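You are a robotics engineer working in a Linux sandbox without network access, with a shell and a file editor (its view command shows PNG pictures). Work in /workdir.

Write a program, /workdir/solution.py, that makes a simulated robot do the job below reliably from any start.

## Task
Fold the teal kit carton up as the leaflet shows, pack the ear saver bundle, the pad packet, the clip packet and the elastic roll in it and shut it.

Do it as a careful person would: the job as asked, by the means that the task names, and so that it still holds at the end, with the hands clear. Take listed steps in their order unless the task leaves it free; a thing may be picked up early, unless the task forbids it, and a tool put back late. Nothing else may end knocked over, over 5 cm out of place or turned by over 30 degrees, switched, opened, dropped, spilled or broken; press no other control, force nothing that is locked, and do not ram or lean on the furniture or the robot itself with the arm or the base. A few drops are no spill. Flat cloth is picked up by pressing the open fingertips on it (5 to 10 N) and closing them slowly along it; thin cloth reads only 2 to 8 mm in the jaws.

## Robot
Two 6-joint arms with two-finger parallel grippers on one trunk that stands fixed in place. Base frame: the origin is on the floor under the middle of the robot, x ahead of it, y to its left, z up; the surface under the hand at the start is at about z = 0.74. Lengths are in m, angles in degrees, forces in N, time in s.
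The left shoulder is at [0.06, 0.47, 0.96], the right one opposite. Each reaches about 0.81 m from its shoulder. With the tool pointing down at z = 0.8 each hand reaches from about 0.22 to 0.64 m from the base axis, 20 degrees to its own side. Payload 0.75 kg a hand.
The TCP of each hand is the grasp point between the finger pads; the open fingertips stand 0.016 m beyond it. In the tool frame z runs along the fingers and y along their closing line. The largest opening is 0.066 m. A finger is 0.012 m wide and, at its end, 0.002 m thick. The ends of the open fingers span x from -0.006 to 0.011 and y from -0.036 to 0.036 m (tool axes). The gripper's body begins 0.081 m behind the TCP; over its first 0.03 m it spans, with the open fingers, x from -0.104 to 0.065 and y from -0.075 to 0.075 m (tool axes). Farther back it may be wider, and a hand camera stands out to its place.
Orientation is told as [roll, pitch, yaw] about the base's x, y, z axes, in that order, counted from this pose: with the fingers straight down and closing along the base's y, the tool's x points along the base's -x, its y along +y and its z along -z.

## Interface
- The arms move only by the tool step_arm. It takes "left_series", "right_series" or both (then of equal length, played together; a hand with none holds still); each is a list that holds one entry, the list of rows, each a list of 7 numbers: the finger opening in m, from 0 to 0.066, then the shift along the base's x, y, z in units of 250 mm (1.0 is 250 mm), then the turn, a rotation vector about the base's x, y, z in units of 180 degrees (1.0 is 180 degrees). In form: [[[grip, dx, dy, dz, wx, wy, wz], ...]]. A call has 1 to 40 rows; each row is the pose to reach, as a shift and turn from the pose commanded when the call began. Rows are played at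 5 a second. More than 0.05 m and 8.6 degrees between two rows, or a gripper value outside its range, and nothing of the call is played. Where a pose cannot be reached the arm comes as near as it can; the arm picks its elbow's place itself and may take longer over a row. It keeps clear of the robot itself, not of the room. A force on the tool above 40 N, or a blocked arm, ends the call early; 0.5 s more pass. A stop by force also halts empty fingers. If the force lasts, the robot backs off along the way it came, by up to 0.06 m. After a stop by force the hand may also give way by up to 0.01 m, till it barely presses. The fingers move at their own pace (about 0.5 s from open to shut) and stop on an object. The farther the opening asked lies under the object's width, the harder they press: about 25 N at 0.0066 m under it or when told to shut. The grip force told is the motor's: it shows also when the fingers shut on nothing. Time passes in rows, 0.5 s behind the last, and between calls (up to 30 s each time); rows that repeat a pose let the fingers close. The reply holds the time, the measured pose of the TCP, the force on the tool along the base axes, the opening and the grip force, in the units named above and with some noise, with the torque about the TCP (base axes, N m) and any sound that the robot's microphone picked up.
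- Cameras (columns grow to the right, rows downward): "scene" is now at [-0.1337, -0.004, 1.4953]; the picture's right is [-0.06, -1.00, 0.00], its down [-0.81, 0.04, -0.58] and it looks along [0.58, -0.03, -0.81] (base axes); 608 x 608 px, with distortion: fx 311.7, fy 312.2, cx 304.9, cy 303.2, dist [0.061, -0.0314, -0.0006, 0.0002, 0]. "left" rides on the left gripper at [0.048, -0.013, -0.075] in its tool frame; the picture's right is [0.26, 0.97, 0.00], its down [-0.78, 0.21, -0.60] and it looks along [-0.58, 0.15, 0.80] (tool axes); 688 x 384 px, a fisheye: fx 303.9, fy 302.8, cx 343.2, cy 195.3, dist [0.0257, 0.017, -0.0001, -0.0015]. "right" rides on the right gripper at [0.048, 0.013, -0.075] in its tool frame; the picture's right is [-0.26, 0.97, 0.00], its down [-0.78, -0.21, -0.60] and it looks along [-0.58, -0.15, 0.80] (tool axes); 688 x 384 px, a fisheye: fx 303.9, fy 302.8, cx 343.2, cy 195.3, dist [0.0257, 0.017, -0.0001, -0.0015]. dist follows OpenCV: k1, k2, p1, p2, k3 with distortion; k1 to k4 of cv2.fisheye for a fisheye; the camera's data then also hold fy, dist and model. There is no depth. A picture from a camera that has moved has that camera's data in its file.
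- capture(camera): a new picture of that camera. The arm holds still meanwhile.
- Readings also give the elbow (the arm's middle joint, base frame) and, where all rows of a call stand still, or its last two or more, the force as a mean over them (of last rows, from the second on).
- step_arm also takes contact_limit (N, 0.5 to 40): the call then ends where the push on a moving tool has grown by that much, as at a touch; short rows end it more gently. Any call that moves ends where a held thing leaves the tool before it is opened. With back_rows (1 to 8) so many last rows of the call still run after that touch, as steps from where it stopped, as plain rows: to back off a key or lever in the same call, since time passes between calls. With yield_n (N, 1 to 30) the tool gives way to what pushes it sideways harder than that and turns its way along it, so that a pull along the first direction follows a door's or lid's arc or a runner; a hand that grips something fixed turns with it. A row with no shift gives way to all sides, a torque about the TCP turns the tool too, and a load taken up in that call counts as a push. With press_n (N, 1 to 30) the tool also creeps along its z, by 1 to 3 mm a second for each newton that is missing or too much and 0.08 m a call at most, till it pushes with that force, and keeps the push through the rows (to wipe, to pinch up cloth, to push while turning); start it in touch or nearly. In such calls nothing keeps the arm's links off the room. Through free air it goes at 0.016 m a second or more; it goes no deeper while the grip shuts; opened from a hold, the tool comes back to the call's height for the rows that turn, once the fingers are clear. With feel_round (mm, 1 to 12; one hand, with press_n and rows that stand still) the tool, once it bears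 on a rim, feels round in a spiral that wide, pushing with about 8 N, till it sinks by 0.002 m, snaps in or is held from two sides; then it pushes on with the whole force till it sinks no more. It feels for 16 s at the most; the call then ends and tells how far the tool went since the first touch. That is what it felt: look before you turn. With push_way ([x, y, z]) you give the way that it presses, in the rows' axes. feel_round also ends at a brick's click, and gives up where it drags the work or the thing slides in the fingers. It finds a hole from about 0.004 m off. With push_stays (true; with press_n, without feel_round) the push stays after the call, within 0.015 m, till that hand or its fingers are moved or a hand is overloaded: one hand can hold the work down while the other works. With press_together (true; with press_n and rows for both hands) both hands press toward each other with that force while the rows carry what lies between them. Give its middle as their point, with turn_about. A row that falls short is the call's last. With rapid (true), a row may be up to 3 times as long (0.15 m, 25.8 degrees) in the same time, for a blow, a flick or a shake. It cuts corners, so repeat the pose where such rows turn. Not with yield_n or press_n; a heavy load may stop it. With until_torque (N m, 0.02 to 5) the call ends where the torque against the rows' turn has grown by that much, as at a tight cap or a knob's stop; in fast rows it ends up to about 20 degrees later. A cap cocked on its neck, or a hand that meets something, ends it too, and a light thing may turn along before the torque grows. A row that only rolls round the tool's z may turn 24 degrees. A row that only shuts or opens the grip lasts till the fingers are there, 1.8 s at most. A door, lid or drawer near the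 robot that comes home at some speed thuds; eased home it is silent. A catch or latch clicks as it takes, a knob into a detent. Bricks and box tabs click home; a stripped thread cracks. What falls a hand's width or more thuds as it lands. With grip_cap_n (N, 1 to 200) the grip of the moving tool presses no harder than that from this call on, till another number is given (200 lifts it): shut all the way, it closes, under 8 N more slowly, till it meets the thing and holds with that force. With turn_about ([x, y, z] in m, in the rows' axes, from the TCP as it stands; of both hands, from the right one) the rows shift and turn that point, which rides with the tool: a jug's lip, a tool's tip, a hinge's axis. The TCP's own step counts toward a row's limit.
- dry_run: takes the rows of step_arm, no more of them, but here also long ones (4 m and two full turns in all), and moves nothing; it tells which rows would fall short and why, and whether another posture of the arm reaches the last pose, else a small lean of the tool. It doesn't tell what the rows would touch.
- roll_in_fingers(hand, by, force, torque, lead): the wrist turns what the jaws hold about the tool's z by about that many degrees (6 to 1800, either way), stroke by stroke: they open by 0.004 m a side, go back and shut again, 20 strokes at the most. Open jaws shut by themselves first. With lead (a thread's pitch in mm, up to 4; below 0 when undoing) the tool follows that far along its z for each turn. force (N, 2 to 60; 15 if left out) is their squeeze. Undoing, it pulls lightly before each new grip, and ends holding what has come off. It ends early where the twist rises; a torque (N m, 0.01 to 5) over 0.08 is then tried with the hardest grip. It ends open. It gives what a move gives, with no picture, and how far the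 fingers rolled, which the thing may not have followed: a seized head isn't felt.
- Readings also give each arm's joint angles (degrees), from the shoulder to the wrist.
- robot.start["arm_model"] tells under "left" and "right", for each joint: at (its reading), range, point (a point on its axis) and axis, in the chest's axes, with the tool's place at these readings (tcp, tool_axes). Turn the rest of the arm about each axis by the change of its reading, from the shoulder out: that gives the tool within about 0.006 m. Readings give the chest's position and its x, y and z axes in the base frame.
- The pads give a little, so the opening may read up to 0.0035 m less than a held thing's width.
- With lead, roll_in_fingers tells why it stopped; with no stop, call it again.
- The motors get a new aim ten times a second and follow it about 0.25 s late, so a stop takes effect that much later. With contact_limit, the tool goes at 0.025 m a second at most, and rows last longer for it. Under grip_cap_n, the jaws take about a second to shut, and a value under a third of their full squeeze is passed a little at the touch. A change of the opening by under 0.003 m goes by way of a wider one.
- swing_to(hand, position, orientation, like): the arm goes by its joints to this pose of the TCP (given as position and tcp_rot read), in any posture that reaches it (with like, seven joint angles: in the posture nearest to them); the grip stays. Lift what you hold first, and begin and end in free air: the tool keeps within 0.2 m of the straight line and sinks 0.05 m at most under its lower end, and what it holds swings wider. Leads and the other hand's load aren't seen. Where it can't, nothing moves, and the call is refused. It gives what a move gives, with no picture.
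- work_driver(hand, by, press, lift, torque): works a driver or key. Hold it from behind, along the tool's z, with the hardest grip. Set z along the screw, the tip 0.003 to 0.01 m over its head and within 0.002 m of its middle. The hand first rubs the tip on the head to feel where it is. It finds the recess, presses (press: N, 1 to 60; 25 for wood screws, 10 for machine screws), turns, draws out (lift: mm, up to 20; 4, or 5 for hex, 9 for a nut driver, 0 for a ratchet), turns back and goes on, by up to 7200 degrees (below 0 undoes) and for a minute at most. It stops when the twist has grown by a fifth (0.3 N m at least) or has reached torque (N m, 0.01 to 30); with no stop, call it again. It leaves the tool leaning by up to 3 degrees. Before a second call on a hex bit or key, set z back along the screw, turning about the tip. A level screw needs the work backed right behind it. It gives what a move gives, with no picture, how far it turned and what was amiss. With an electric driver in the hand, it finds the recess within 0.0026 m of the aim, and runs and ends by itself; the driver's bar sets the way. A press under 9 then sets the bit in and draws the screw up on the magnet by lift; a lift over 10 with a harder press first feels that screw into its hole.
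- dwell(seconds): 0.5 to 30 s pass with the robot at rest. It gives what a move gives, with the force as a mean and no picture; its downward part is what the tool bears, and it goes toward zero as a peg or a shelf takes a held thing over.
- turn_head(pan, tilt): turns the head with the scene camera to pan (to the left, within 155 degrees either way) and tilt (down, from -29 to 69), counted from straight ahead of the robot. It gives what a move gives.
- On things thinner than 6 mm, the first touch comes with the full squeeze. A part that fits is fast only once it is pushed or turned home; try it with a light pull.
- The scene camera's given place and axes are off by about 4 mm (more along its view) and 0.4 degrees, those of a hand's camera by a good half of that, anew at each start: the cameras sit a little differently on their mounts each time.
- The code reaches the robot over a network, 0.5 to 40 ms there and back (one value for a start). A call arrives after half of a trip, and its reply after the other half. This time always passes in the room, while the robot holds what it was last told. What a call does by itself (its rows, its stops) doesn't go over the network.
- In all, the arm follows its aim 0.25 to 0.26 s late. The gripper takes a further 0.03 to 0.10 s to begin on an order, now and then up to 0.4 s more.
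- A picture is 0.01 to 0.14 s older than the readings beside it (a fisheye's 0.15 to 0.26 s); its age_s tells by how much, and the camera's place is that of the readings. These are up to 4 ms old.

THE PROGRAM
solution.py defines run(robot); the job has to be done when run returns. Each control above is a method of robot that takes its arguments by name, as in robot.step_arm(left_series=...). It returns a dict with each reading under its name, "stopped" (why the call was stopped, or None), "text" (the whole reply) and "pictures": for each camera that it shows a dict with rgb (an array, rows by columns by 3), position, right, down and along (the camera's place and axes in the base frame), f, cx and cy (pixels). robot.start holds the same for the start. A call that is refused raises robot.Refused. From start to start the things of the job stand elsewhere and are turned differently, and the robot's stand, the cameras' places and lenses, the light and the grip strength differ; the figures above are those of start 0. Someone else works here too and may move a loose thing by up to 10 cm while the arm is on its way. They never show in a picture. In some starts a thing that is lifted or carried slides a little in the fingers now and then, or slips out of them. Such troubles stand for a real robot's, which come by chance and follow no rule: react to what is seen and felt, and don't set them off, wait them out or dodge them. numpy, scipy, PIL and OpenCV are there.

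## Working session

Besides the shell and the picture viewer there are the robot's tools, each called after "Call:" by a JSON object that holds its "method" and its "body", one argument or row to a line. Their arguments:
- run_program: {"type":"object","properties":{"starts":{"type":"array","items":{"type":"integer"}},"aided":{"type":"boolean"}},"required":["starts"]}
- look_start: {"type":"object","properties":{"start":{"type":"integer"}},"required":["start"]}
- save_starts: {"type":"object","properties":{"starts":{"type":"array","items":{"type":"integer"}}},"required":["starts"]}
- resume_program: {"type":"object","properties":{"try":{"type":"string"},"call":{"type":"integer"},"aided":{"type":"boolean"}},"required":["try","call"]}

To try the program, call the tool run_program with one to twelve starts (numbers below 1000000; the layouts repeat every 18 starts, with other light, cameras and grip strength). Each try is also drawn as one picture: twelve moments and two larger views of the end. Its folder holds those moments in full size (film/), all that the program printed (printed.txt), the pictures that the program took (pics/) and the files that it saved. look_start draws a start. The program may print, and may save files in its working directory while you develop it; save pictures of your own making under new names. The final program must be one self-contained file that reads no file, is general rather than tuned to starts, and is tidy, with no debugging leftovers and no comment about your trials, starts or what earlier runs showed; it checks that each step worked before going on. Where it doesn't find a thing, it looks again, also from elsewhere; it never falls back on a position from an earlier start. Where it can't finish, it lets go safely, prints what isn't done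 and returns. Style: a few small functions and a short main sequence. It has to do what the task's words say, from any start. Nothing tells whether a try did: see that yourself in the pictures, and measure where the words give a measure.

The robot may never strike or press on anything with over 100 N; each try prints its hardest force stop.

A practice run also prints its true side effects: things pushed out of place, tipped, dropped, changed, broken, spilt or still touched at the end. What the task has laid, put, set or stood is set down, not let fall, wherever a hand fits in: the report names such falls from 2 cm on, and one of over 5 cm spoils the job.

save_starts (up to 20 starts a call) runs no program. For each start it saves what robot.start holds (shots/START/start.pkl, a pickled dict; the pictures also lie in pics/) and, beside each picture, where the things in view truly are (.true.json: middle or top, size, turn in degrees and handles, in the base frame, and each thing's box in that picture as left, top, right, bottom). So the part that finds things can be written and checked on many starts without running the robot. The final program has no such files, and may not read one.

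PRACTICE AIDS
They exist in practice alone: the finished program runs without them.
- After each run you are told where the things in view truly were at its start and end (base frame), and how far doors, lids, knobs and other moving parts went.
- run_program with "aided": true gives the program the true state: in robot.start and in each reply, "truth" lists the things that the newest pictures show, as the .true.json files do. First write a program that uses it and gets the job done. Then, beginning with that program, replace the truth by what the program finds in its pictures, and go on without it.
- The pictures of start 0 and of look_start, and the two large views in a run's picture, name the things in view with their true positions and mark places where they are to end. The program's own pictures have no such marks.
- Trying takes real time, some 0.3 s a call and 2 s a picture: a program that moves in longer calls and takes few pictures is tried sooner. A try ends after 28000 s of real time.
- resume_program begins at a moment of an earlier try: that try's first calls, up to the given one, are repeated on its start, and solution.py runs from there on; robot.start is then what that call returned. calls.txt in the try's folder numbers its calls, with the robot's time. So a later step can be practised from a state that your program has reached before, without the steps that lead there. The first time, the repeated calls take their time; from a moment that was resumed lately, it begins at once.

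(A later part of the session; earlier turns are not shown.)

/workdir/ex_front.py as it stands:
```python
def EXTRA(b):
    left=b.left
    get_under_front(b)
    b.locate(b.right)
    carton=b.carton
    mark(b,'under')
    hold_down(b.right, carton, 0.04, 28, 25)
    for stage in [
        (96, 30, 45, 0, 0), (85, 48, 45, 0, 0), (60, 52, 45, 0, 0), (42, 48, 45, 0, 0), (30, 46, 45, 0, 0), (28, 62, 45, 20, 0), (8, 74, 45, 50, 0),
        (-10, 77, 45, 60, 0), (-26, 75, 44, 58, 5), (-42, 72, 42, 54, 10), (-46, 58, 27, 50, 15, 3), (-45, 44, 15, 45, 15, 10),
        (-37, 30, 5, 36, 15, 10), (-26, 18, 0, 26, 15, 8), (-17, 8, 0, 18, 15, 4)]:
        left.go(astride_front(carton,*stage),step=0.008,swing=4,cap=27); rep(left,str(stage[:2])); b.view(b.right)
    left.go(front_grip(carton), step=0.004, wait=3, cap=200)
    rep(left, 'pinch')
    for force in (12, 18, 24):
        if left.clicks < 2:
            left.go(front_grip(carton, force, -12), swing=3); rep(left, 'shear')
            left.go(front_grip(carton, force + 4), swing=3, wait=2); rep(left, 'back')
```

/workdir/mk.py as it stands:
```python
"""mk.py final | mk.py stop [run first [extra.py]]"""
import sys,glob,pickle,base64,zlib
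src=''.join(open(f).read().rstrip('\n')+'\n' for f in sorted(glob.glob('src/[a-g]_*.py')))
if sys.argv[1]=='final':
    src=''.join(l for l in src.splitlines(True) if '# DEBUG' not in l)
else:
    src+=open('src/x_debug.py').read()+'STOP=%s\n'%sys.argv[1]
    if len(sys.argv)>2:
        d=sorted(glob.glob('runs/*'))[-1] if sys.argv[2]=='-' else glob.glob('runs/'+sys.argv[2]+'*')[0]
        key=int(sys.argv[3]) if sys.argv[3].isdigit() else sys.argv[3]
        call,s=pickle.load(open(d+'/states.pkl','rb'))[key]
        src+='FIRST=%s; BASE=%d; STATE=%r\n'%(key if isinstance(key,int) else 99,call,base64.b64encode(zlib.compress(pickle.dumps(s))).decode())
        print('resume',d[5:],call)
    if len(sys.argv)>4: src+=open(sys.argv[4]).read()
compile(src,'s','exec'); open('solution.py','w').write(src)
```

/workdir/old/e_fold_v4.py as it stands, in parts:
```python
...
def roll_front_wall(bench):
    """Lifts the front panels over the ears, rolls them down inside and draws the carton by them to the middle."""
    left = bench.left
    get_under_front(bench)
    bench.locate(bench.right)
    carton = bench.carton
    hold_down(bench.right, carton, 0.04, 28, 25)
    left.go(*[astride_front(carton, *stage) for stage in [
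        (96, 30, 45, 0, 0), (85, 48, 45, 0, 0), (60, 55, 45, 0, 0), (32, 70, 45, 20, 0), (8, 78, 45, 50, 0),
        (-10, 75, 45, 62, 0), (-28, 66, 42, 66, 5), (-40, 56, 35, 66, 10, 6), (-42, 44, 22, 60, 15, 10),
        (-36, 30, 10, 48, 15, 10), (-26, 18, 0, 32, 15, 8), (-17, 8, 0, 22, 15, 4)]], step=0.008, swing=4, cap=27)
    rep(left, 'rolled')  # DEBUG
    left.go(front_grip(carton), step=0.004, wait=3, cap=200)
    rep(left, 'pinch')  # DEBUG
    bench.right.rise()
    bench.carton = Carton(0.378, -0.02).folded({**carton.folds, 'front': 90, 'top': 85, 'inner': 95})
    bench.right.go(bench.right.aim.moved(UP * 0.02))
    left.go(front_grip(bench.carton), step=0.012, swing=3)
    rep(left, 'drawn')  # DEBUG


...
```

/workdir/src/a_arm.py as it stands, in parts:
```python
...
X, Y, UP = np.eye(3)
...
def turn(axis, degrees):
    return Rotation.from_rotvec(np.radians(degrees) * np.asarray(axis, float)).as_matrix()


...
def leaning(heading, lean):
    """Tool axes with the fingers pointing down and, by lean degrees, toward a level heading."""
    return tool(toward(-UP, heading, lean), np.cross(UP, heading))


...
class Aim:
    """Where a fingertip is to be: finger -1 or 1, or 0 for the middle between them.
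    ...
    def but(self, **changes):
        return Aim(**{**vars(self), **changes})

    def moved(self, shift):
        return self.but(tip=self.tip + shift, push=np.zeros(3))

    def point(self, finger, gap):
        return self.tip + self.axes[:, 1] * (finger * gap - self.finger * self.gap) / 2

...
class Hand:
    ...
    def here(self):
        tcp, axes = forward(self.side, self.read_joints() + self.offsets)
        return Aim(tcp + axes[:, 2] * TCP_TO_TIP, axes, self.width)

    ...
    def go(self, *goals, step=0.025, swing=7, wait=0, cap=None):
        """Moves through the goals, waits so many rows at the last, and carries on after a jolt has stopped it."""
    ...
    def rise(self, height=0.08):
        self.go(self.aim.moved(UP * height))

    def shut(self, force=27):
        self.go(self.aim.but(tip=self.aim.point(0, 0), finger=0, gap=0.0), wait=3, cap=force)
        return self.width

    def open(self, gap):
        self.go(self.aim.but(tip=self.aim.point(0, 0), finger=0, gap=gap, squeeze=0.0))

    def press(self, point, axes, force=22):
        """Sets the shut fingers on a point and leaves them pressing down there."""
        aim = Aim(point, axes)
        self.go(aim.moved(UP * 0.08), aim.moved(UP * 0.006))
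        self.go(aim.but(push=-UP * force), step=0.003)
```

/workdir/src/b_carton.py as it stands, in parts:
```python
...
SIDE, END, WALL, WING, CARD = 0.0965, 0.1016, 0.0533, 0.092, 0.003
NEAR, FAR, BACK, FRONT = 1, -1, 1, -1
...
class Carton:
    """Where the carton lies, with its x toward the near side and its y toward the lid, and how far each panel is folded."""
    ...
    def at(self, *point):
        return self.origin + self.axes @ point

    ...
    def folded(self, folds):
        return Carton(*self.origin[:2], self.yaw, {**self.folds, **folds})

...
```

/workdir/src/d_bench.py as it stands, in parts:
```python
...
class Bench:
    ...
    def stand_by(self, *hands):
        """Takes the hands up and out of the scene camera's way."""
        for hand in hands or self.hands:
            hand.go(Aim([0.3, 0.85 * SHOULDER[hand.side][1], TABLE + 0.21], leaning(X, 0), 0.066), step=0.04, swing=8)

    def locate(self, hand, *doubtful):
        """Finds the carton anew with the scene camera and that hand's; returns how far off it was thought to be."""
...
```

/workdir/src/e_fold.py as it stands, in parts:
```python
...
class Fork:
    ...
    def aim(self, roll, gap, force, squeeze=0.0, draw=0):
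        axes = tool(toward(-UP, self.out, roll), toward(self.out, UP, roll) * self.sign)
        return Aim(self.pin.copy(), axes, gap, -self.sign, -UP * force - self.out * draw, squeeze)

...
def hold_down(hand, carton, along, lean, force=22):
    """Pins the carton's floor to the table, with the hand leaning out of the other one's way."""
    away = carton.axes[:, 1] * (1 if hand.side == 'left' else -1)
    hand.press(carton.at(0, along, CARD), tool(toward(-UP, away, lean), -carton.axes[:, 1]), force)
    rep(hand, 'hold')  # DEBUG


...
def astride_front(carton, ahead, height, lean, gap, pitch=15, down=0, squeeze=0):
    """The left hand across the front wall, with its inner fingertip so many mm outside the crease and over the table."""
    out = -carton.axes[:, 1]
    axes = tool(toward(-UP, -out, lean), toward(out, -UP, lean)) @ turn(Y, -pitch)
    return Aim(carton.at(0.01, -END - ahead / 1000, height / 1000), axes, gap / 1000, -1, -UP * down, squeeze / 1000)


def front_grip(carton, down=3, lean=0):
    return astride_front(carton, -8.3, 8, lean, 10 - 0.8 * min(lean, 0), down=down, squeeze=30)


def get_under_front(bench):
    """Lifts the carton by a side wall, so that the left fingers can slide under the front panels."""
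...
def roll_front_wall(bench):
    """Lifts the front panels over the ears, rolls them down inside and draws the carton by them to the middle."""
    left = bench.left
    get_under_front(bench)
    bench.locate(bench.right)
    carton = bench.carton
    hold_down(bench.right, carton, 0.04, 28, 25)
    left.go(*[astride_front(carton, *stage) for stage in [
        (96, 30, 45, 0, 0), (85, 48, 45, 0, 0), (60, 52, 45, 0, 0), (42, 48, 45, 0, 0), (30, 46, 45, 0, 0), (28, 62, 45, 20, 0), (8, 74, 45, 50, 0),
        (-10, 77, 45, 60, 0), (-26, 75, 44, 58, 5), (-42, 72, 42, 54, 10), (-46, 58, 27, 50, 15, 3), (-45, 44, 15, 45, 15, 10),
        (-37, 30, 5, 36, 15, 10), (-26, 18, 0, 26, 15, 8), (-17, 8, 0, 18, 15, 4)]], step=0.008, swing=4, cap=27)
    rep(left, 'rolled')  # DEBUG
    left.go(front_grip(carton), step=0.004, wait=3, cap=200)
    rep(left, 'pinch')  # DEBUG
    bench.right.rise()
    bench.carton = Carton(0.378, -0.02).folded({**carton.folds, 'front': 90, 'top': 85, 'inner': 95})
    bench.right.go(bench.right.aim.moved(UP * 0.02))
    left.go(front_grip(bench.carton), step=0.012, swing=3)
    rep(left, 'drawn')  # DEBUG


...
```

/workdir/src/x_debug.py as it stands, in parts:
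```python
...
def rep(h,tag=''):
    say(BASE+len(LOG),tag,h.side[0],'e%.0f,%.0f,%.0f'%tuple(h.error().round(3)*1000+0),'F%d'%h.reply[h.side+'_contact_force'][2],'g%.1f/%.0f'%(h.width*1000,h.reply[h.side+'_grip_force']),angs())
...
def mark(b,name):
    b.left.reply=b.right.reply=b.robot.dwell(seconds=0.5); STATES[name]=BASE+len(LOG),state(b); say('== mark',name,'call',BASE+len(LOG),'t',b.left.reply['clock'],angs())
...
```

```bash
cd /workdir; cat $(ls -d runs/*|tail -1)/out.txt | grep -v " see "
```

```text
66 hold r e0,0,0 F8 g0.0/25 C444,-228,741/170/0
67 slid r e-2,0,0 F12 g0.0/26 C415,-147,741/174/0
76 hold l e0,3,0 F16 g0.0/26 C412,-147,741/174/0
81 hold r e-2,-1,-1 F10 g0.0/25 
82 slid r e-2,0,-1 F10 g0.0/26 C423,-145,741/179/0
95 edge -0.6 r e1,0,0 F-4 g48.4/0 
97 grip r e-3,-1,-1 F5 g46.3/28 
100 free r e0,0,-1 F0 g48.6/0 ls=17 
106 edge 0.2 r e-3,-1,0 F1 g48.9/1 
108 grip r e0,-1,0 F7 g46.3/26 
111 free r e0,0,-2 F-2 g48.1/0 rs=18 
119 nip r e-1,-2,0 F12 g55.6/9 C417,-141,741/180/0
120 top r e-1,-1,-2 F12 g46.0/10 rs=67 C419,-141,741/180/0
122 nip r e1,-2,0 F9 g41.9/8 rs=32 C414,-142,741/180/0
123 top r e2,-2,1 F14 g39.5/12 rs=82 
125 nip r e2,-2,0 F9 g35.4/5 rs=44 C410,-141,741/180/0
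126 face r e-3,0,1 F11 g2.1/33 rs=132 C403,-140,741/180/0
128 carried r e1,2,3 F1 g1.8/34 rs=89 C385,-154,741/179/0
132 over r e-4,1,4 F18 g17.2/8 rbe=-42 rs=152 rfe=-41 C387,-153,741/179/0
134 rest r e0,-1,-1 F-2 g59.8/0 rbe=-16 rs=88 rfe=-16 C389,-155,741/179/0
140 nip r e-1,-2,0 F7 g53.8/7 
141 top r e-2,-1,-1 F12 g46.3/13 ls=67 C386,-155,741/179/0
143 nip r e-5,-2,0 F13 g42.6/8 ls=33 
144 top r e-3,0,0 F14 g38.7/12 ls=84 
146 nip r e-6,-1,0 F19 g36.1/8 ls=46 C389,-155,741/179/0
STOP 19 stopped in row 7 (right hand): the held thing left the tool; the commanded pose 
150 face r e7,2,20 F26 g32.2/26 ls=84 C385,-152,741/178/0
152 carried r e0,-1,2 F1 g1.8/33 ls=89 C393,-118,742/181/0
156 over r e4,-1,4 F11 g15.1/6 ls=139 lbe=-7 lfe=-7 C376,-118,741/181/0
158 rest r e0,0,-4 F-3 g59.5/0 ls=80 lbe=-0 lfe=-0 C371,-119,741/182/0
== mark 4 call 159 t 295.1 
165 hold l e0,2,0 F16 g0.0/6 
169 ear bent r e1,0,0 F-1 g61.6/0 lbe=92 
170 ear over r e0,-1,0 F0 g6.2/5 ls=87 lbe=172 
171 ear rest r e1,0,-2 F-3 g62.4/0 ls=80 lbe=93 
175 ear bent r e1,0,0 F-1 g62.4/0 rbe=91 
176 ear over r e0,-1,0 F0 g5.2/26 rbe=172 rs=90 
177 ear rest r e1,0,-1 F-2 g62.1/0 rbe=91 rs=86 
183 hold r e-1,-1,0 F15 g0.0/0 C367,-112,741/182/0
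187 ear bent l e0,2,-1 F0 g61.6/0 lfe=90 
188 ear over l e1,2,1 F0 g19.5/0 ls=82 lfe=151 
189 ear rest l e0,0,-2 F-2 g61.6/0 ls=80 lfe=81 
193 ear bent l e0,2,0 F0 g61.6/0 rfe=92 
194 ear over l e0,0,1 F-1 g19.2/0 rfe=153 
195 ear rest l e0,1,-2 F-4 g62.4/0 rfe=82 
== mark 5 call 199 t 384.3 C363,-115,741/182/0
207 under l e4,6,-2 F0 g0.0/0 rs=84 C363,-119,756/180/7
== mark under call 213 t 407.0 rs=88 fw=3 wt=2 iw=2 C362,-123,743/181/1
215 hold r e0,-1,0 F15 g0.0/25 fw=5 C362,-124,741/181/0
216 (96, 30) l e-2,6,-7 F-2 g0.0/0 fw=8 wt=7 iw=7 
218 (85, 48) l e-1,5,-5 F-2 g0.0/0 fw=11 wt=19 iw=14 
220 (60, 52) l e2,6,-2 F0 g0.0/0 fw=13 wt=44 iw=12 
222 (42, 48) l e3,3,0 F0 g0.0/0 wt=75 
224 (30, 46) l e3,4,-1 F0 g0.0/0 wt=94 
226 (28, 62) l e2,2,-3 F-4 g19.8/0 wt=92 iw=8 
228 (8, 74) l e2,3,-1 F1 g50.2/1 fw=9 wt=81 iw=5 
230 (-10, 77) l e2,3,-1 F1 g60.3/1 wt=103 iw=8 
232 (-26, 75) l e3,2,0 F1 g58.8/1 wt=128 lfe=85 rfe=85 
234 (-42, 72) l e3,1,2 F-1 g53.8/0 fw=7 wt=138 lfe=90 rfe=90 
236 (-46, 58) l e0,1,-2 F0 g49.7/0 fw=2 wt=142 
238 (-45, 44) l e-4,8,-13 F1 g44.5/0 fw=-0 wt=153 lfe=94 rfe=95 
240 (-37, 30) l e-4,5,-10 F2 g35.6/0 rs=87 wt=158 lfe=97 rfe=99 
242 (-26, 18) l e-4,2,-2 F3 g26.3/0 iw=11 lfe=101 rfe=104 
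244 (-17, 8) l e-3,-1,0 F1 g17.9/0 ls=78 wt=154 iw=25 lfe=109 rfe=111 
246 pinch l e-2,-2,1 F0 g0.0/26 rs=85 
247 shear l e-2,-2,-2 F4 g0.0/26 lfe=81 
248 back l e-2,4,0 F13 g0.0/26 
249 shear l e-2,-1,-2 F10 g0.0/25 
250 back l e-2,4,-1 F17 g0.0/25 rs=84 
251 shear l e-2,-1,-2 F15 g0.0/25 
252 back l e-2,4,0 F23 g0.0/26 
```

```bash
cd /workdir; python3 - <<'E'
for f in ('src/e_fold.py','ex_front.py'):
    s=open(f).read()
    s=s.replace("(60, 52, 45, 0, 0), (42, 48, 45, 0, 0), (30, 46, 45, 0, 0), (28, 62, 45, 20, 0), (8, 74, 45, 50, 0),","(60, 55, 45, 0, 0), (32, 70, 45, 20, 0), (8, 78, 45, 50, 0),")
    open(f,'w').write(s)
E
cat > ex.py <<'E'
def EXTRA(b):
    left=b.left
    get_under_front(b)
    b.locate(b.right)
    carton=b.carton
    hold_down(b.right, carton, 0.04, 28, 25)
    mark(b,'under')
    for stage in [
        (96, 30, 45, 0, 0), (82, 56, 45, 0, 0), (58, 78, 50, 0, 0), (30, 90, 55, 30, 0), (0, 94, 60, 62, 0), (-20, 92, 60, 62, 0),
        (-36, 86, 55, 60, 5), (-44, 72, 42, 56, 10), (-46, 58, 27, 50, 15, 3), (-45, 44, 15, 45, 15, 10),
        (-37, 30, 5, 36, 15, 10), (-26, 18, 0, 26, 15, 8), (-17, 10, 0, 18, 15, 4)]:
        left.go(astride_front(carton,*stage),step=0.008,swing=4,cap=27); rep(left,str(stage[:2]))
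    left.go(front_grip(carton), step=0.004, wait=3, cap=200)
    rep(left, 'pinch')
    left.go(astride_front(carton,-12,10,0,17,15)); rep(left,'again')
    left.go(front_grip(carton), step=0.004, wait=3, cap=200); rep(left, 'pinch')
    b.right.rise()
    b.stand_by(b.right)
    carton=b.carton = Carton(0.378, -0.02).folded({**carton.folds, 'front': 90, 'top': 85, 'inner': 95})
    left.go(front_grip(carton), step=0.012, swing=3); rep(left,'drawn')
    for lean in (-10,-15,-20,-25,-30,-15,0,-15,-30,0):
        if left.clicks<2 or lean==0:
            left.go(front_grip(carton, 10, lean), swing=3); rep(left, 'shear %d %.0f'%(lean,np.degrees(np.arcsin(left.here().axes[1,2]))))
E
python3 mk.py 5 079 5 ex.py
```

```text
resume 079_start108 209
```

Call:
{"method": "resume_program", "body": {
  "try": "079_start108",
  "call": 209,
  "aided": true
}}

```text
start 108: the program ran to its end; ended at 486 s after 55 calls; force stops 1, the hardest at 40 N; side effects: kit box front is still touched; kit box inner is still touched; picture: runs/083_start108/film.png
truly, at the start (base frame, m): teal kit carton middle [0.444, -0.228, 0.741], turned 170.0 degrees; ear saver bundle middle [0.297, 0.033, 0.75], turned 141.0 degrees; teal kit carton inside top [0.444, -0.23, 0.743], turned 170.0 degrees; pad packet middle [0.518, 0.07, 0.751], turned 31.0 degrees; clip packet middle [0.508, 0.167, 0.751], turned -26.0 degrees; elastic roll middle [0.254, 0.193, 0.75], turned -111.0 degrees; wide pad middle [0.245, 0.28, 0.749], turned -85.0 degrees; shield visor middle [0.499, 0.39, 0.82], turned -93.0 degrees; chin guard middle [0.391, 0.39, 0.747], turned -88.0 degrees; wide pad middle [0.245, 0.35, 0.749], turned -88.0 degrees; teal kit carton inner wall middle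 [0.478, -0.044, 0.741], turned to 0.0 degrees (shut 90.0, open 0.0); teal kit carton right side middle [0.323, -0.206, 0.741], turned to 0.0 degrees (shut 90.0, open 0.0); teal kit carton right front ear middle [0.346, -0.081, 0.741], turned to -0.0 degrees (shut 90.0, open 0.0); teal kit carton wall top middle [0.472, -0.073, 0.741], turned to -0.0 degrees (shut 90.0, open 0.0); temple pad middle [0.3, 0.415, 0.749], turned -86.0 degrees; teal kit carton front wall middle [0.467, -0.102, 0.741], turned to -0.0 degrees (shut 90.0, open 0.0)
truly, at the end (base frame, m): teal kit carton middle [0.385, -0.015, 0.742], turned -179.0 degrees; ear saver bundle middle [0.31, 0.185, 0.75], turned 91.0 degrees; teal kit carton inside top [0.385, -0.016, 0.743], turned -179.0 degrees; pad packet middle [0.443, 0.189, 0.751], turned -90.0 degrees; elastic roll middle [0.254, 0.193, 0.75], turned -111.0 degrees; teal kit carton front wall middle [0.383, 0.087, 0.768], turned to 90.5 degrees (shut 90.0, open 0.0); teal kit carton inner wall middle [0.383, 0.081, 0.772], turned to 120.5 degrees (shut 90.0, open 0.0); teal kit carton wall top middle [0.383, 0.084, 0.796], turned to 59.0 degrees (shut 90.0, open 0.0); teal kit carton right front ear middle [0.315, 0.083, 0.769], turned to 90.0 degrees (shut 90.0, open 0.0); teal kit carton left front ear middle [0.451, 0.085, 0.769], turned to 89.9 degrees (shut 90.0, open 0.0); teal kit carton right side middle [0.287, -0.016, 0.769], turned to 87.9 degrees (shut 90.0, open 0.0); teal kit carton left side middle [0.482, -0.013, 0.769], turned to 87.9 degrees (shut 90.0, open 0.0); teal kit carton right back ear middle [0.318, -0.113, 0.77], turned to 90.7 degrees (shut 90.0, open 0.0); teal kit carton left back ear middle [0.454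, -0.11, 0.77], turned to 93.1 degrees (shut 90.0, open 0.0); teal kit carton back wall middle [0.386, -0.143, 0.742], turned to -0.4 degrees (shut 90.0, open 0.0); wide pad middle [0.245, 0.28, 0.749], turned -85.0 degrees
truly, parts that move: teal kit carton inner wall turns from 90 (shut) to 0 (open) degrees: 0 at the start, -0.1 to 121.3 on the way, 120.5 at the end; teal kit carton right side turns from 90 (shut) to 0 (open) degrees: 0 at the start, 0 to 90.1 on the way, 87.9 at the end; teal kit carton right front ear turns from 90 (shut) to 0 (open) degrees: -0 at the start, -0 to 113.2 on the way, 90 at the end; teal kit carton wall top turns from 90 (shut) to 0 (open) degrees: -0 at the start, -0.1 to 61.6 on the way, 59 at the end; teal kit carton front wall turns from 90 (shut) to 0 (open) degrees: -0 at the start, -0 to 92.7 on the way, 90.5 at the end; teal kit carton left back ear turns from 90 (shut) to 0 (open) degrees: 93.3 at the start, 93.1 to 93.3 on the way, 93.1 at the end; teal kit carton right back ear turns from 90 (shut) to 0 (open) degrees: 90.8 at the start, 90.7 to 90.8 on the way, 90.7 at the end; teal kit carton back wall turns from 90 (shut) to 0 (open) degrees: 0 at the start, -0.9 to 2.3 on the way, -0.4 at the end
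```

```bash
cd /workdir; cat $(ls -d runs/*|tail -1)/out.txt | grep -v " see "
```

```text
219 under l e5,5,-2 F-1 g0.0/0 rfe=81 lbe=93 rbe=91 ls=83 rs=83 lfe=80 C380,-119,756/179/7
226 hold r e-1,0,0 F17 g0.0/26 wt=2 fw=4 rs=87 iw=2 C379,-123,741/180/0
== mark under call 227 t 424.4 
228 (96, 30) l e0,7,-7 F-4 g0.0/0 wt=7 fw=7 iw=7 
229 (82, 56) l e1,5,-3 F-1 g0.0/0 wt=18 fw=16 iw=14 
230 (58, 78) l e1,2,-2 F-2 g0.0/0 wt=27 fw=33 iw=12 
231 (30, 90) l e2,2,1 F0 g29.9/0 rfe=84 wt=21 fw=57 rs=84 iw=7 lfe=82 
232 (0, 94) l e2,1,3 F1 g61.9/0 rfe=87 ls=81 wt=19 fw=77 lfe=87 
233 (-20, 92) l e1,1,2 F0 g61.9/0 rfe=90 fw=89 lfe=90 
234 (-36, 86) l e2,3,-1 F0 g59.8/0 rfe=113 wt=32 fw=93 iw=12 lfe=106 
235 (-44, 72) l e2,2,0 F0 g55.6/0 rfe=112 wt=55 C379,-125,741/179/0
236 (-46, 58) l e3,1,6 F5 g49.7/0 rfe=108 wt=53 rs=83 iw=30 
237 (-45, 44) l e3,1,13 F15 g44.5/0 rfe=101 ls=84 wt=44 iw=53 lfe=104 
STOP 5 stopped in row 5 (left hand): the force on the tool passed its limit at 40 N (th
242 (-37, 30) l e-2,1,-2 F11 g36.9/2 rfe=89 ls=85 wt=48 fw=88 rs=85 iw=94 lfe=89 
STOP 4 stopped in row 4 (left hand): the held thing left the tool; the commanded pose i
247 (-26, 18) l e-3,0,-4 F7 g26.3/2 ls=87 wt=51 rs=87 iw=112 
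248 (-17, 10) l e-4,-3,-1 F1 g18.5/1 wt=53 fw=90 iw=118 
249 pinch l e-3,-5,1 F0 g8.1/33 wt=58 iw=121 
250 again l e-4,-3,0 F-4 g17.7/2 wt=54 
251 pinch l e-4,-4,1 F-1 g8.1/33 wt=58 
254 drawn l e0,-2,1 F2 g8.1/33 wt=60 iw=120 C386,-19,742/181/0
255 shear -10 9 l e0,-2,1 F4 g9.9/33 C386,-17,742/181/0
256 shear -15 14 l e-1,-2,1 F6 g13.5/33 wt=62 iw=118 
257 shear -20 18 l e0,-2,2 F7 g16.6/32 bw=2 C386,-17,745/181/2
258 shear -25 23 l e0,-3,2 F7 g20.0/33 
259 shear -30 28 l e1,-3,2 F8 g23.7/33 wt=60 iw=120 
260 shear -15 14 l e-2,-1,-2 F4 g14.8/30 bw=0 C385,-16,742/181/0
261 shear 0 0 l e-2,3,-2 F7 g8.1/34 
262 shear -15 14 l e0,-2,3 F9 g12.5/32 bw=2 C386,-16,745/180/2
263 shear -30 27 l e1,-4,3 F7 g23.4/33 C386,-18,746/180/2
264 shear 0 1 l e-2,3,-2 F8 g8.1/32 bw=-0 C385,-15,742/181/0
```

```bash
cd /workdir; cat > ex.py <<'E'
def EXTRA(b):
    left=b.left
    carton=b.carton
    b.right.go(b.right.aim.but(push=-UP*25))
    for stage in [
        (96, 30, 45, 0, 0), (82, 56, 45, 0, 0), (58, 78, 50, 0, 0), (30, 88, 50, 30, 0), (0, 88, 55, 62, 0), (-20, 84, 55, 58, 0),
        (-22, 72, 55, 46, 0), (-18, 60, 50, 34, 0), (-18, 55, 45, 31, 0, 8), (-42, 60, 30, 53, 10), (-40, 44, 15, 45, 15, 6),
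        (-32, 30, 5, 36, 15, 6), (-23, 18, 0, 26, 15, 6), (-15, 10, 0, 18, 15, 4)]:
        left.go(astride_front(carton,*stage),step=0.008,swing=4,cap=27); rep(left,str(stage[:2]))
    left.go(front_grip(carton), step=0.004, wait=3, cap=12)
    rep(left, 'pinch')
    left.go(front_grip(carton), step=0.004, wait=3, cap=200)
    rep(left, 'pinch')
    for g in (0.012,0.02,0.04):
        left.go(left.aim.but(tip=left.aim.point(0,0),finger=0,gap=g,squeeze=0.0,push=np.zeros(3)),cap=7); rep(left,'open')
    left.rise(0.075)
    left.press(carton.at(0.0, -0.097, 0.058), leaning(carton.axes[:, 1], 20), 10); rep(left,'10')
    for f in (15,20,25,30,34):
        if left.clicks<2: left.go(left.aim.but(push=-UP*f)); rep(left,str(f))
    left.rise(0.03); rep(left,'up')
E
python3 mk.py 5 083 under ex.py
```

```text
resume 083_start108 227
```

Call:
{"method": "resume_program", "body": {
  "try": "083_start108",
  "call": 227,
  "aided": true
}}

```text
start 108: the program ran to its end; ended at 485 s after 39 calls; force stops 1, the hardest at 40 N; side effects: kit box is still touched; picture: runs/084_start108/film.png
truly, at the start (base frame, m): teal kit carton middle [0.444, -0.228, 0.741], turned 170.0 degrees; ear saver bundle middle [0.297, 0.033, 0.75], turned 141.0 degrees; teal kit carton inside top [0.444, -0.23, 0.743], turned 170.0 degrees; pad packet middle [0.518, 0.07, 0.751], turned 31.0 degrees; clip packet middle [0.508, 0.167, 0.751], turned -26.0 degrees; elastic roll middle [0.254, 0.193, 0.75], turned -111.0 degrees; wide pad middle [0.245, 0.28, 0.749], turned -85.0 degrees; shield visor middle [0.499, 0.39, 0.82], turned -93.0 degrees; chin guard middle [0.391, 0.39, 0.747], turned -88.0 degrees; wide pad middle [0.245, 0.35, 0.749], turned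 -88.0 degrees; teal kit carton inner wall middle [0.478, -0.044, 0.741], turned to 0.0 degrees (shut 90.0, open 0.0); teal kit carton right side middle [0.323, -0.206, 0.741], turned to 0.0 degrees (shut 90.0, open 0.0); teal kit carton right front ear middle [0.346, -0.081, 0.741], turned to -0.0 degrees (shut 90.0, open 0.0); teal kit carton wall top middle [0.472, -0.073, 0.741], turned to -0.0 degrees (shut 90.0, open 0.0); temple pad middle [0.3, 0.415, 0.749], turned -86.0 degrees; teal kit carton front wall middle [0.467, -0.102, 0.741], turned to -0.0 degrees (shut 90.0, open 0.0)
truly, at the end (base frame, m): teal kit carton middle [0.378, -0.125, 0.741], turned 179.0 degrees; ear saver bundle middle [0.31, 0.185, 0.75], turned 91.0 degrees; teal kit carton inside top [0.378, -0.127, 0.743], turned 179.0 degrees; pad packet middle [0.443, 0.189, 0.751], turned -90.0 degrees; clip packet middle [0.508, 0.167, 0.751], turned -26.0 degrees; elastic roll middle [0.254, 0.193, 0.75], turned -111.0 degrees; teal kit carton inner wall middle [0.38, -0.005, 0.8], turned to 69.9 degrees (shut 90.0, open 0.0); teal kit carton wall top middle [0.381, 0.015, 0.782], turned to 32.0 degrees (shut 90.0, open 0.0); teal kit carton front wall middle [0.38, -0.004, 0.76], turned to 44.1 degrees (shut 90.0, open 0.0); teal kit carton back wall middle [0.376, -0.253, 0.741], turned to 0.1 degrees (shut 90.0, open 0.0); teal kit carton left back ear middle [0.447, -0.223, 0.771], turned to 93.2 degrees (shut 90.0, open 0.0); teal kit carton right back ear middle [0.308, -0.222, 0.77], turned to 90.7 degrees (shut 90.0, open 0.0); teal kit carton left front ear middle [0.45, -0.023, 0.771], turned to 81.0 degrees (shut 90.0, open 0.0); teal kit carton right front ear middle [0.311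, -0.022, 0.77], turned to 82.3 degrees (shut 90.0, open 0.0); teal kit carton left side middle [0.478, -0.127, 0.768], turned to 84.4 degrees (shut 90.0, open 0.0); teal kit carton right side middle [0.28, -0.123, 0.768], turned to 85.6 degrees (shut 90.0, open 0.0)
truly, parts that move: teal kit carton inner wall turns from 90 (shut) to 0 (open) degrees: 0 at the start, -0.1 to 120.3 on the way, 69.9 at the end; teal kit carton right side turns from 90 (shut) to 0 (open) degrees: 0 at the start, 0 to 90.1 on the way, 85.6 at the end; teal kit carton right front ear turns from 90 (shut) to 0 (open) degrees: -0 at the start, -0 to 117.2 on the way, 82.3 at the end; teal kit carton wall top turns from 90 (shut) to 0 (open) degrees: -0 at the start, -0.1 to 59.9 on the way, 32 at the end; teal kit carton front wall turns from 90 (shut) to 0 (open) degrees: -0 at the start, -0 to 93 on the way, 44.1 at the end; teal kit carton left back ear turns from 90 (shut) to 0 (open) degrees: 93.3 at the start, 93.2 to 93.3 on the way, 93.2 at the end; teal kit carton right back ear turns from 90 (shut) to 0 (open) degrees: 90.8 at the start, 90.7 to 90.8 on the way, 90.7 at the end; teal kit carton back wall turns from 90 (shut) to 0 (open) degrees: 0 at the start, -0.9 to 0.7 on the way, 0.1 at the end
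```

```bash
cd /workdir; cat $(ls -d runs/*|tail -1)/out.txt | grep -v " see "
```

```text
231 (96, 30) l e0,7,-7 F-2 g0.0/0 iw=7 wt=8 rbe=91 lbe=93 fw=6 rs=87 ls=83 rfe=81 lfe=80 C379,-124,741/180/0
232 (82, 56) l e1,4,-4 F-2 g0.0/0 iw=14 wt=23 fw=13 
233 (58, 78) l e2,1,-1 F-2 g0.0/0 iw=12 wt=29 fw=32 
234 (30, 88) l e2,2,1 F-1 g29.9/0 iw=8 wt=24 fw=56 rs=84 rfe=84 lfe=82 
235 (0, 88) l e2,1,3 F1 g61.6/0 iw=6 wt=20 fw=78 ls=81 rfe=87 lfe=87 
236 (-20, 84) l e2,1,2 F0 g57.7/0 fw=91 rfe=92 lfe=93 
237 (-22, 72) l e2,-1,7 F2 g45.8/0 iw=10 wt=29 rfe=99 lfe=96 
238 (-18, 60) l e2,-3,14 F6 g35.1/2 wt=32 rs=83 rfe=104 lfe=100 
239 (-18, 55) l e3,-2,14 F12 g32.0/3 wt=38 
240 (-42, 60) l e6,2,7 F4 g52.8/0 iw=12 wt=59 fw=93 rfe=117 lfe=109 C379,-126,741/179/0
241 (-40, 44) l e6,1,17 F12 g44.2/0 iw=39 wt=50 ls=83 rfe=105 lfe=107 
242 (-32, 30) l e6,-7,28 F17 g36.1/0 iw=43 wt=54 fw=91 rs=84 ls=85 rfe=103 
STOP 4 stopped in row 4 (left hand): the force on the tool passed its limit at 40 N (th
247 (-23, 18) l e1,-4,7 F10 g26.5/3 iw=99 wt=58 fw=89 rs=87 ls=87 rfe=89 lfe=89 
STOP 4 stopped in row 4 (left hand): the held thing left the tool; the commanded pose i
252 (-15, 10) l e-3,0,-2 F5 g17.9/2 iw=119 fw=90 
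253 pinch l e-4,-4,-1 F0 g8.6/16 wt=59 
254 pinch l e-4,-4,-1 F0 g8.6/16 
255 open l e-4,-4,-1 F-3 g13.0/2 
256 open l e-5,-4,-1 F0 g20.0/1 iw=117 wt=55 
257 open l e-5,-5,-1 F0 g40.3/1 iw=110 wt=50 
260 10 l e-1,1,2 F8 g0.0/16 iw=80 wt=36 fw=48 rfe=84 lfe=83 
261 15 l e-1,1,1 F12 g0.0/16 
262 20 l e-1,2,0 F18 g0.0/17 fw=46 
263 25 l e-1,5,-1 F22 g0.0/17 wt=39 fw=43 
264 30 l e0,7,-2 F23 g0.0/16 fw=40 
265 34 l e0,7,-3 F30 g0.0/16 wt=41 
266 up l e1,1,-2 F-3 g0.0/16 iw=70 wt=32 fw=44 ls=84 lfe=81 
```

```bash
cd /workdir; cat > ex.py <<'E'
def hold_side(b,side):
    c=b.carton; r=b.right
    grip = Aim(c.at(SIDE*side, 0.03, 0.008), leaning(-c.axes[:, 1], 20), 0.04)
    r.go(grip.moved(UP * 0.07), grip); r.shut(); r.go(r.aim.but(push=-UP*10,axes=turn(c.axes[:,1],-2*side)@grip.axes)); rep(r,'side')
def EXTRA(b):
    left=b.left
    carton=b.carton
    b.right.rise(); hold_side(b,FAR)
    for stage in [
        (96, 30, 45, 0, 0), (85, 48, 45, 0, 0), (60, 55, 45, 0, 0), (32, 70, 45, 20, 0), (12, 74, 45, 50, 0), (10, 58, 45, 62, 0),
        (-4, 66, 45, 62, 0), (-19, 74, 45, 62, 0), (-34, 79, 45, 62, 5), (-41, 79, 45, 62, 10), (-41, 60, 30, 51, 15), (-41, 48, 20, 46, 15),
        (-37, 35, 10, 39, 15), (-29, 25, 3, 31, 15), (-20, 18, 0, 22, 15), (-14, 14, 0, 16, 15)]:
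        left.go(astride_front(carton,*stage),step=0.008,swing=4,cap=27); rep(left,str(stage[:2]))
    left.go(front_grip(carton).moved(UP*0.005), step=0.004, wait=3, cap=200)
    rep(left, 'pinch')
    mark(b,'pinch')
    b.right.open(0.04); b.right.rise(0.07); rep(b.right,'off'); hold_side(b,NEAR)
    left.go(astride_front(carton,-12,13,0,15,15)); rep(left,'again')
    left.go(front_grip(carton).moved(UP*0.005), step=0.004, wait=3, cap=200)
    rep(left, 'pinch')
    for lean in (-12,0,-12,0):
        if left.clicks<2 or lean==0:
            left.go(front_grip(carton, 12, lean), swing=3); rep(left, 'shear %d'%lean)
E
python3 mk.py 5 083 under ex.py
```

```text
resume 083_start108 227
```

Call:
{"method": "resume_program", "body": {
  "try": "083_start108",
  "call": 227,
  "aided": true
}}

```text
start 108: the program ran to its end; ended at 485 s after 35 calls; force stops 0; side effects: kit box front is still touched; kit box right side is still touched; picture: runs/085_start108/film.png
truly, at the start (base frame, m): teal kit carton middle [0.444, -0.228, 0.741], turned 170.0 degrees; ear saver bundle middle [0.297, 0.033, 0.75], turned 141.0 degrees; teal kit carton inside top [0.444, -0.23, 0.743], turned 170.0 degrees; pad packet middle [0.518, 0.07, 0.751], turned 31.0 degrees; clip packet middle [0.508, 0.167, 0.751], turned -26.0 degrees; elastic roll middle [0.254, 0.193, 0.75], turned -111.0 degrees; wide pad middle [0.245, 0.28, 0.749], turned -85.0 degrees; shield visor middle [0.499, 0.39, 0.82], turned -93.0 degrees; chin guard middle [0.391, 0.39, 0.747], turned -88.0 degrees; wide pad middle [0.245, 0.35, 0.749], turned -88.0 degrees; teal kit carton inner wall middle [0.478, -0.044, 0.741], turned to 0.0 degrees (shut 90.0, open 0.0);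 teal kit carton right side middle [0.323, -0.206, 0.741], turned to 0.0 degrees (shut 90.0, open 0.0); teal kit carton right front ear middle [0.346, -0.081, 0.741], turned to -0.0 degrees (shut 90.0, open 0.0); teal kit carton wall top middle [0.472, -0.073, 0.741], turned to -0.0 degrees (shut 90.0, open 0.0); temple pad middle [0.3, 0.415, 0.749], turned -86.0 degrees; teal kit carton front wall middle [0.467, -0.102, 0.741], turned to -0.0 degrees (shut 90.0, open 0.0)
truly, at the end (base frame, m): teal kit carton middle [0.38, -0.127, 0.741], turned 180.0 degrees; ear saver bundle middle [0.31, 0.185, 0.75], turned 91.0 degrees; teal kit carton inside top [0.38, -0.128, 0.743], turned 180.0 degrees; clip packet middle [0.508, 0.167, 0.751], turned -26.0 degrees; elastic roll middle [0.254, 0.193, 0.75], turned -111.0 degrees; teal kit carton front wall middle [0.381, 0.002, 0.741], turned to -0.0 degrees (shut 90.0, open 0.0); teal kit carton right side middle [0.284, -0.126, 0.768], turned to 91.7 degrees (shut 90.0, open 0.0); teal kit carton right front ear middle [0.314, -0.022, 0.767], turned to 79.1 degrees (shut 90.0, open 0.0); teal kit carton wall top middle [0.381, 0.032, 0.742], turned to 1.1 degrees (shut 90.0, open 0.0); teal kit carton right back ear middle [0.313, -0.224, 0.767], turned to 90.7 degrees (shut 90.0, open 0.0); teal kit carton inner wall middle [0.381, 0.061, 0.743], turned to 1.2 degrees (shut 90.0, open 0.0); teal kit carton left front ear middle [0.451, -0.024, 0.771], turned to 80.4 degrees (shut 90.0, open 0.0); teal kit carton back wall middle [0.379, -0.255, 0.741], turned to 0.0 degrees (shut 90.0, open 0.0); teal kit carton left side middle [0.479, -0.127, 0.768], turned to 84.7 degrees (shut 90.0, open 0.0); teal kit carton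 left back ear middle [0.449, -0.224, 0.771], turned to 93.2 degrees (shut 90.0, open 0.0); teal kit carton right lid wing middle [0.266, -0.381, 0.742], turned to 0.3 degrees (shut 90.0, open 0.0)
truly, parts that move: teal kit carton inner wall turns from 90 (shut) to 0 (open) degrees: 0 at the start, 0 to 2.1 on the way, 1.2 at the end; teal kit carton right side turns from 90 (shut) to 0 (open) degrees: 0 at the start, 0 to 91.9 on the way, 91.7 at the end; teal kit carton right front ear turns from 90 (shut) to 0 (open) degrees: -0 at the start, -0 to 83.7 on the way, 79.1 at the end; teal kit carton wall top turns from 90 (shut) to 0 (open) degrees: -0 at the start, -0 to 2.3 on the way, 1.1 at the end; teal kit carton front wall turns from 90 (shut) to 0 (open) degrees: -0 at the start, -0 to 4.5 on the way, -0 at the end; teal kit carton back wall turns from 90 (shut) to 0 (open) degrees: 0.1 at the start, 0 to 0.4 on the way, 0 at the end; teal kit carton right back ear turns from 90 (shut) to 0 (open) degrees: 90.8 at the start, 90.7 to 90.8 on the way, 90.7 at the end; teal kit carton left back ear turns from 90 (shut) to 0 (open) degrees: 93.2 at the start, 93.2 to 93.2 on the way, 93.2 at the end
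```

```bash
cd /workdir; cat $(ls -d runs/*|tail -1)/out.txt | grep -v " see "
```

```text
233 side r e0,0,1 F7 g1.8/33 rbe=91 lbe=93 rs=86 ls=92 rfe=81 lfe=80 C379,-126,741/180/0
234 (96, 30) l e0,1,-1 F-1 g0.0/0 
235 (85, 48) l e0,0,-1 F-2 g0.0/0 
236 (60, 55) l e0,0,0 F-1 g0.0/0 
237 (32, 70) l e0,1,-1 F0 g20.0/0 
238 (12, 74) l e-1,0,0 F0 g49.9/0 
239 (10, 58) l e0,0,1 F0 g61.9/0 
240 (-4, 66) l e0,0,-1 F-1 g61.9/0 
241 (-19, 74) l e0,1,-1 F0 g61.9/0 
242 (-34, 79) l e0,1,-1 F-3 g61.9/0 
243 (-41, 79) l e0,0,-1 F-2 g61.9/0 
244 (-41, 60) l e1,2,0 F0 g51.2/0 
245 (-41, 48) l e0,0,0 F-1 g46.3/0 
246 (-37, 35) l e0,1,0 F-1 g39.3/0 
247 (-29, 25) l e0,0,2 F0 g31.2/0 
248 (-20, 18) l e0,1,1 F-1 g22.1/0 
249 (-14, 14) l e0,-1,1 F-2 g16.1/0 
250 pinch l e0,0,-3 F-3 g0.0/25 
== mark pinch call 251 t 463.4 
253 off r e0,-1,-2 F-3 g39.8/0 ls=85 
256 side r e0,-1,1 F10 g1.8/33 rs=92 
257 again l e0,0,0 F0 g15.1/0 
258 pinch l e0,0,0 F-2 g0.0/25 
259 shear -12 l e0,2,-5 F3 g0.0/26 rfe=84 
260 shear 0 l e0,7,-4 F10 g0.0/26 rfe=79 
261 shear -12 l e0,2,-5 F4 g0.0/26 rfe=84 
262 shear 0 l e0,7,-3 F10 g0.0/26 rfe=79 
```

```bash
cd /workdir; ls; wc -l src/*.py; ls runs | tail -5
```

```text
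H.pkl
cal7.pkl
cam.py
dry.py
ex.py
ex_front.py
fork0.py
geo0.py
head.py
lay.py
lg.py
lib0.py
lib1.py
lib2.py
lj.py
looks.pkl
m1.py
m2.py
m3.py
mk.py
mk.sh
mkset.py
mont.py
old
pics
pt.py
runs
sc.py
shots
solution.py
src
start0
t.py
tp.py
vis0.py
vt.py
  263 src/a_arm.py
  131 src/b_carton.py
   40 src/b_kit.py
  248 src/c_see.py
   97 src/d_bench.py
  392 src/e_fold.py
  144 src/f_pack.py
   28 src/g_main.py
   58 src/x_debug.py
 1401 total
081_start108
082_start108
083_start108
084_start108
085_start108
```

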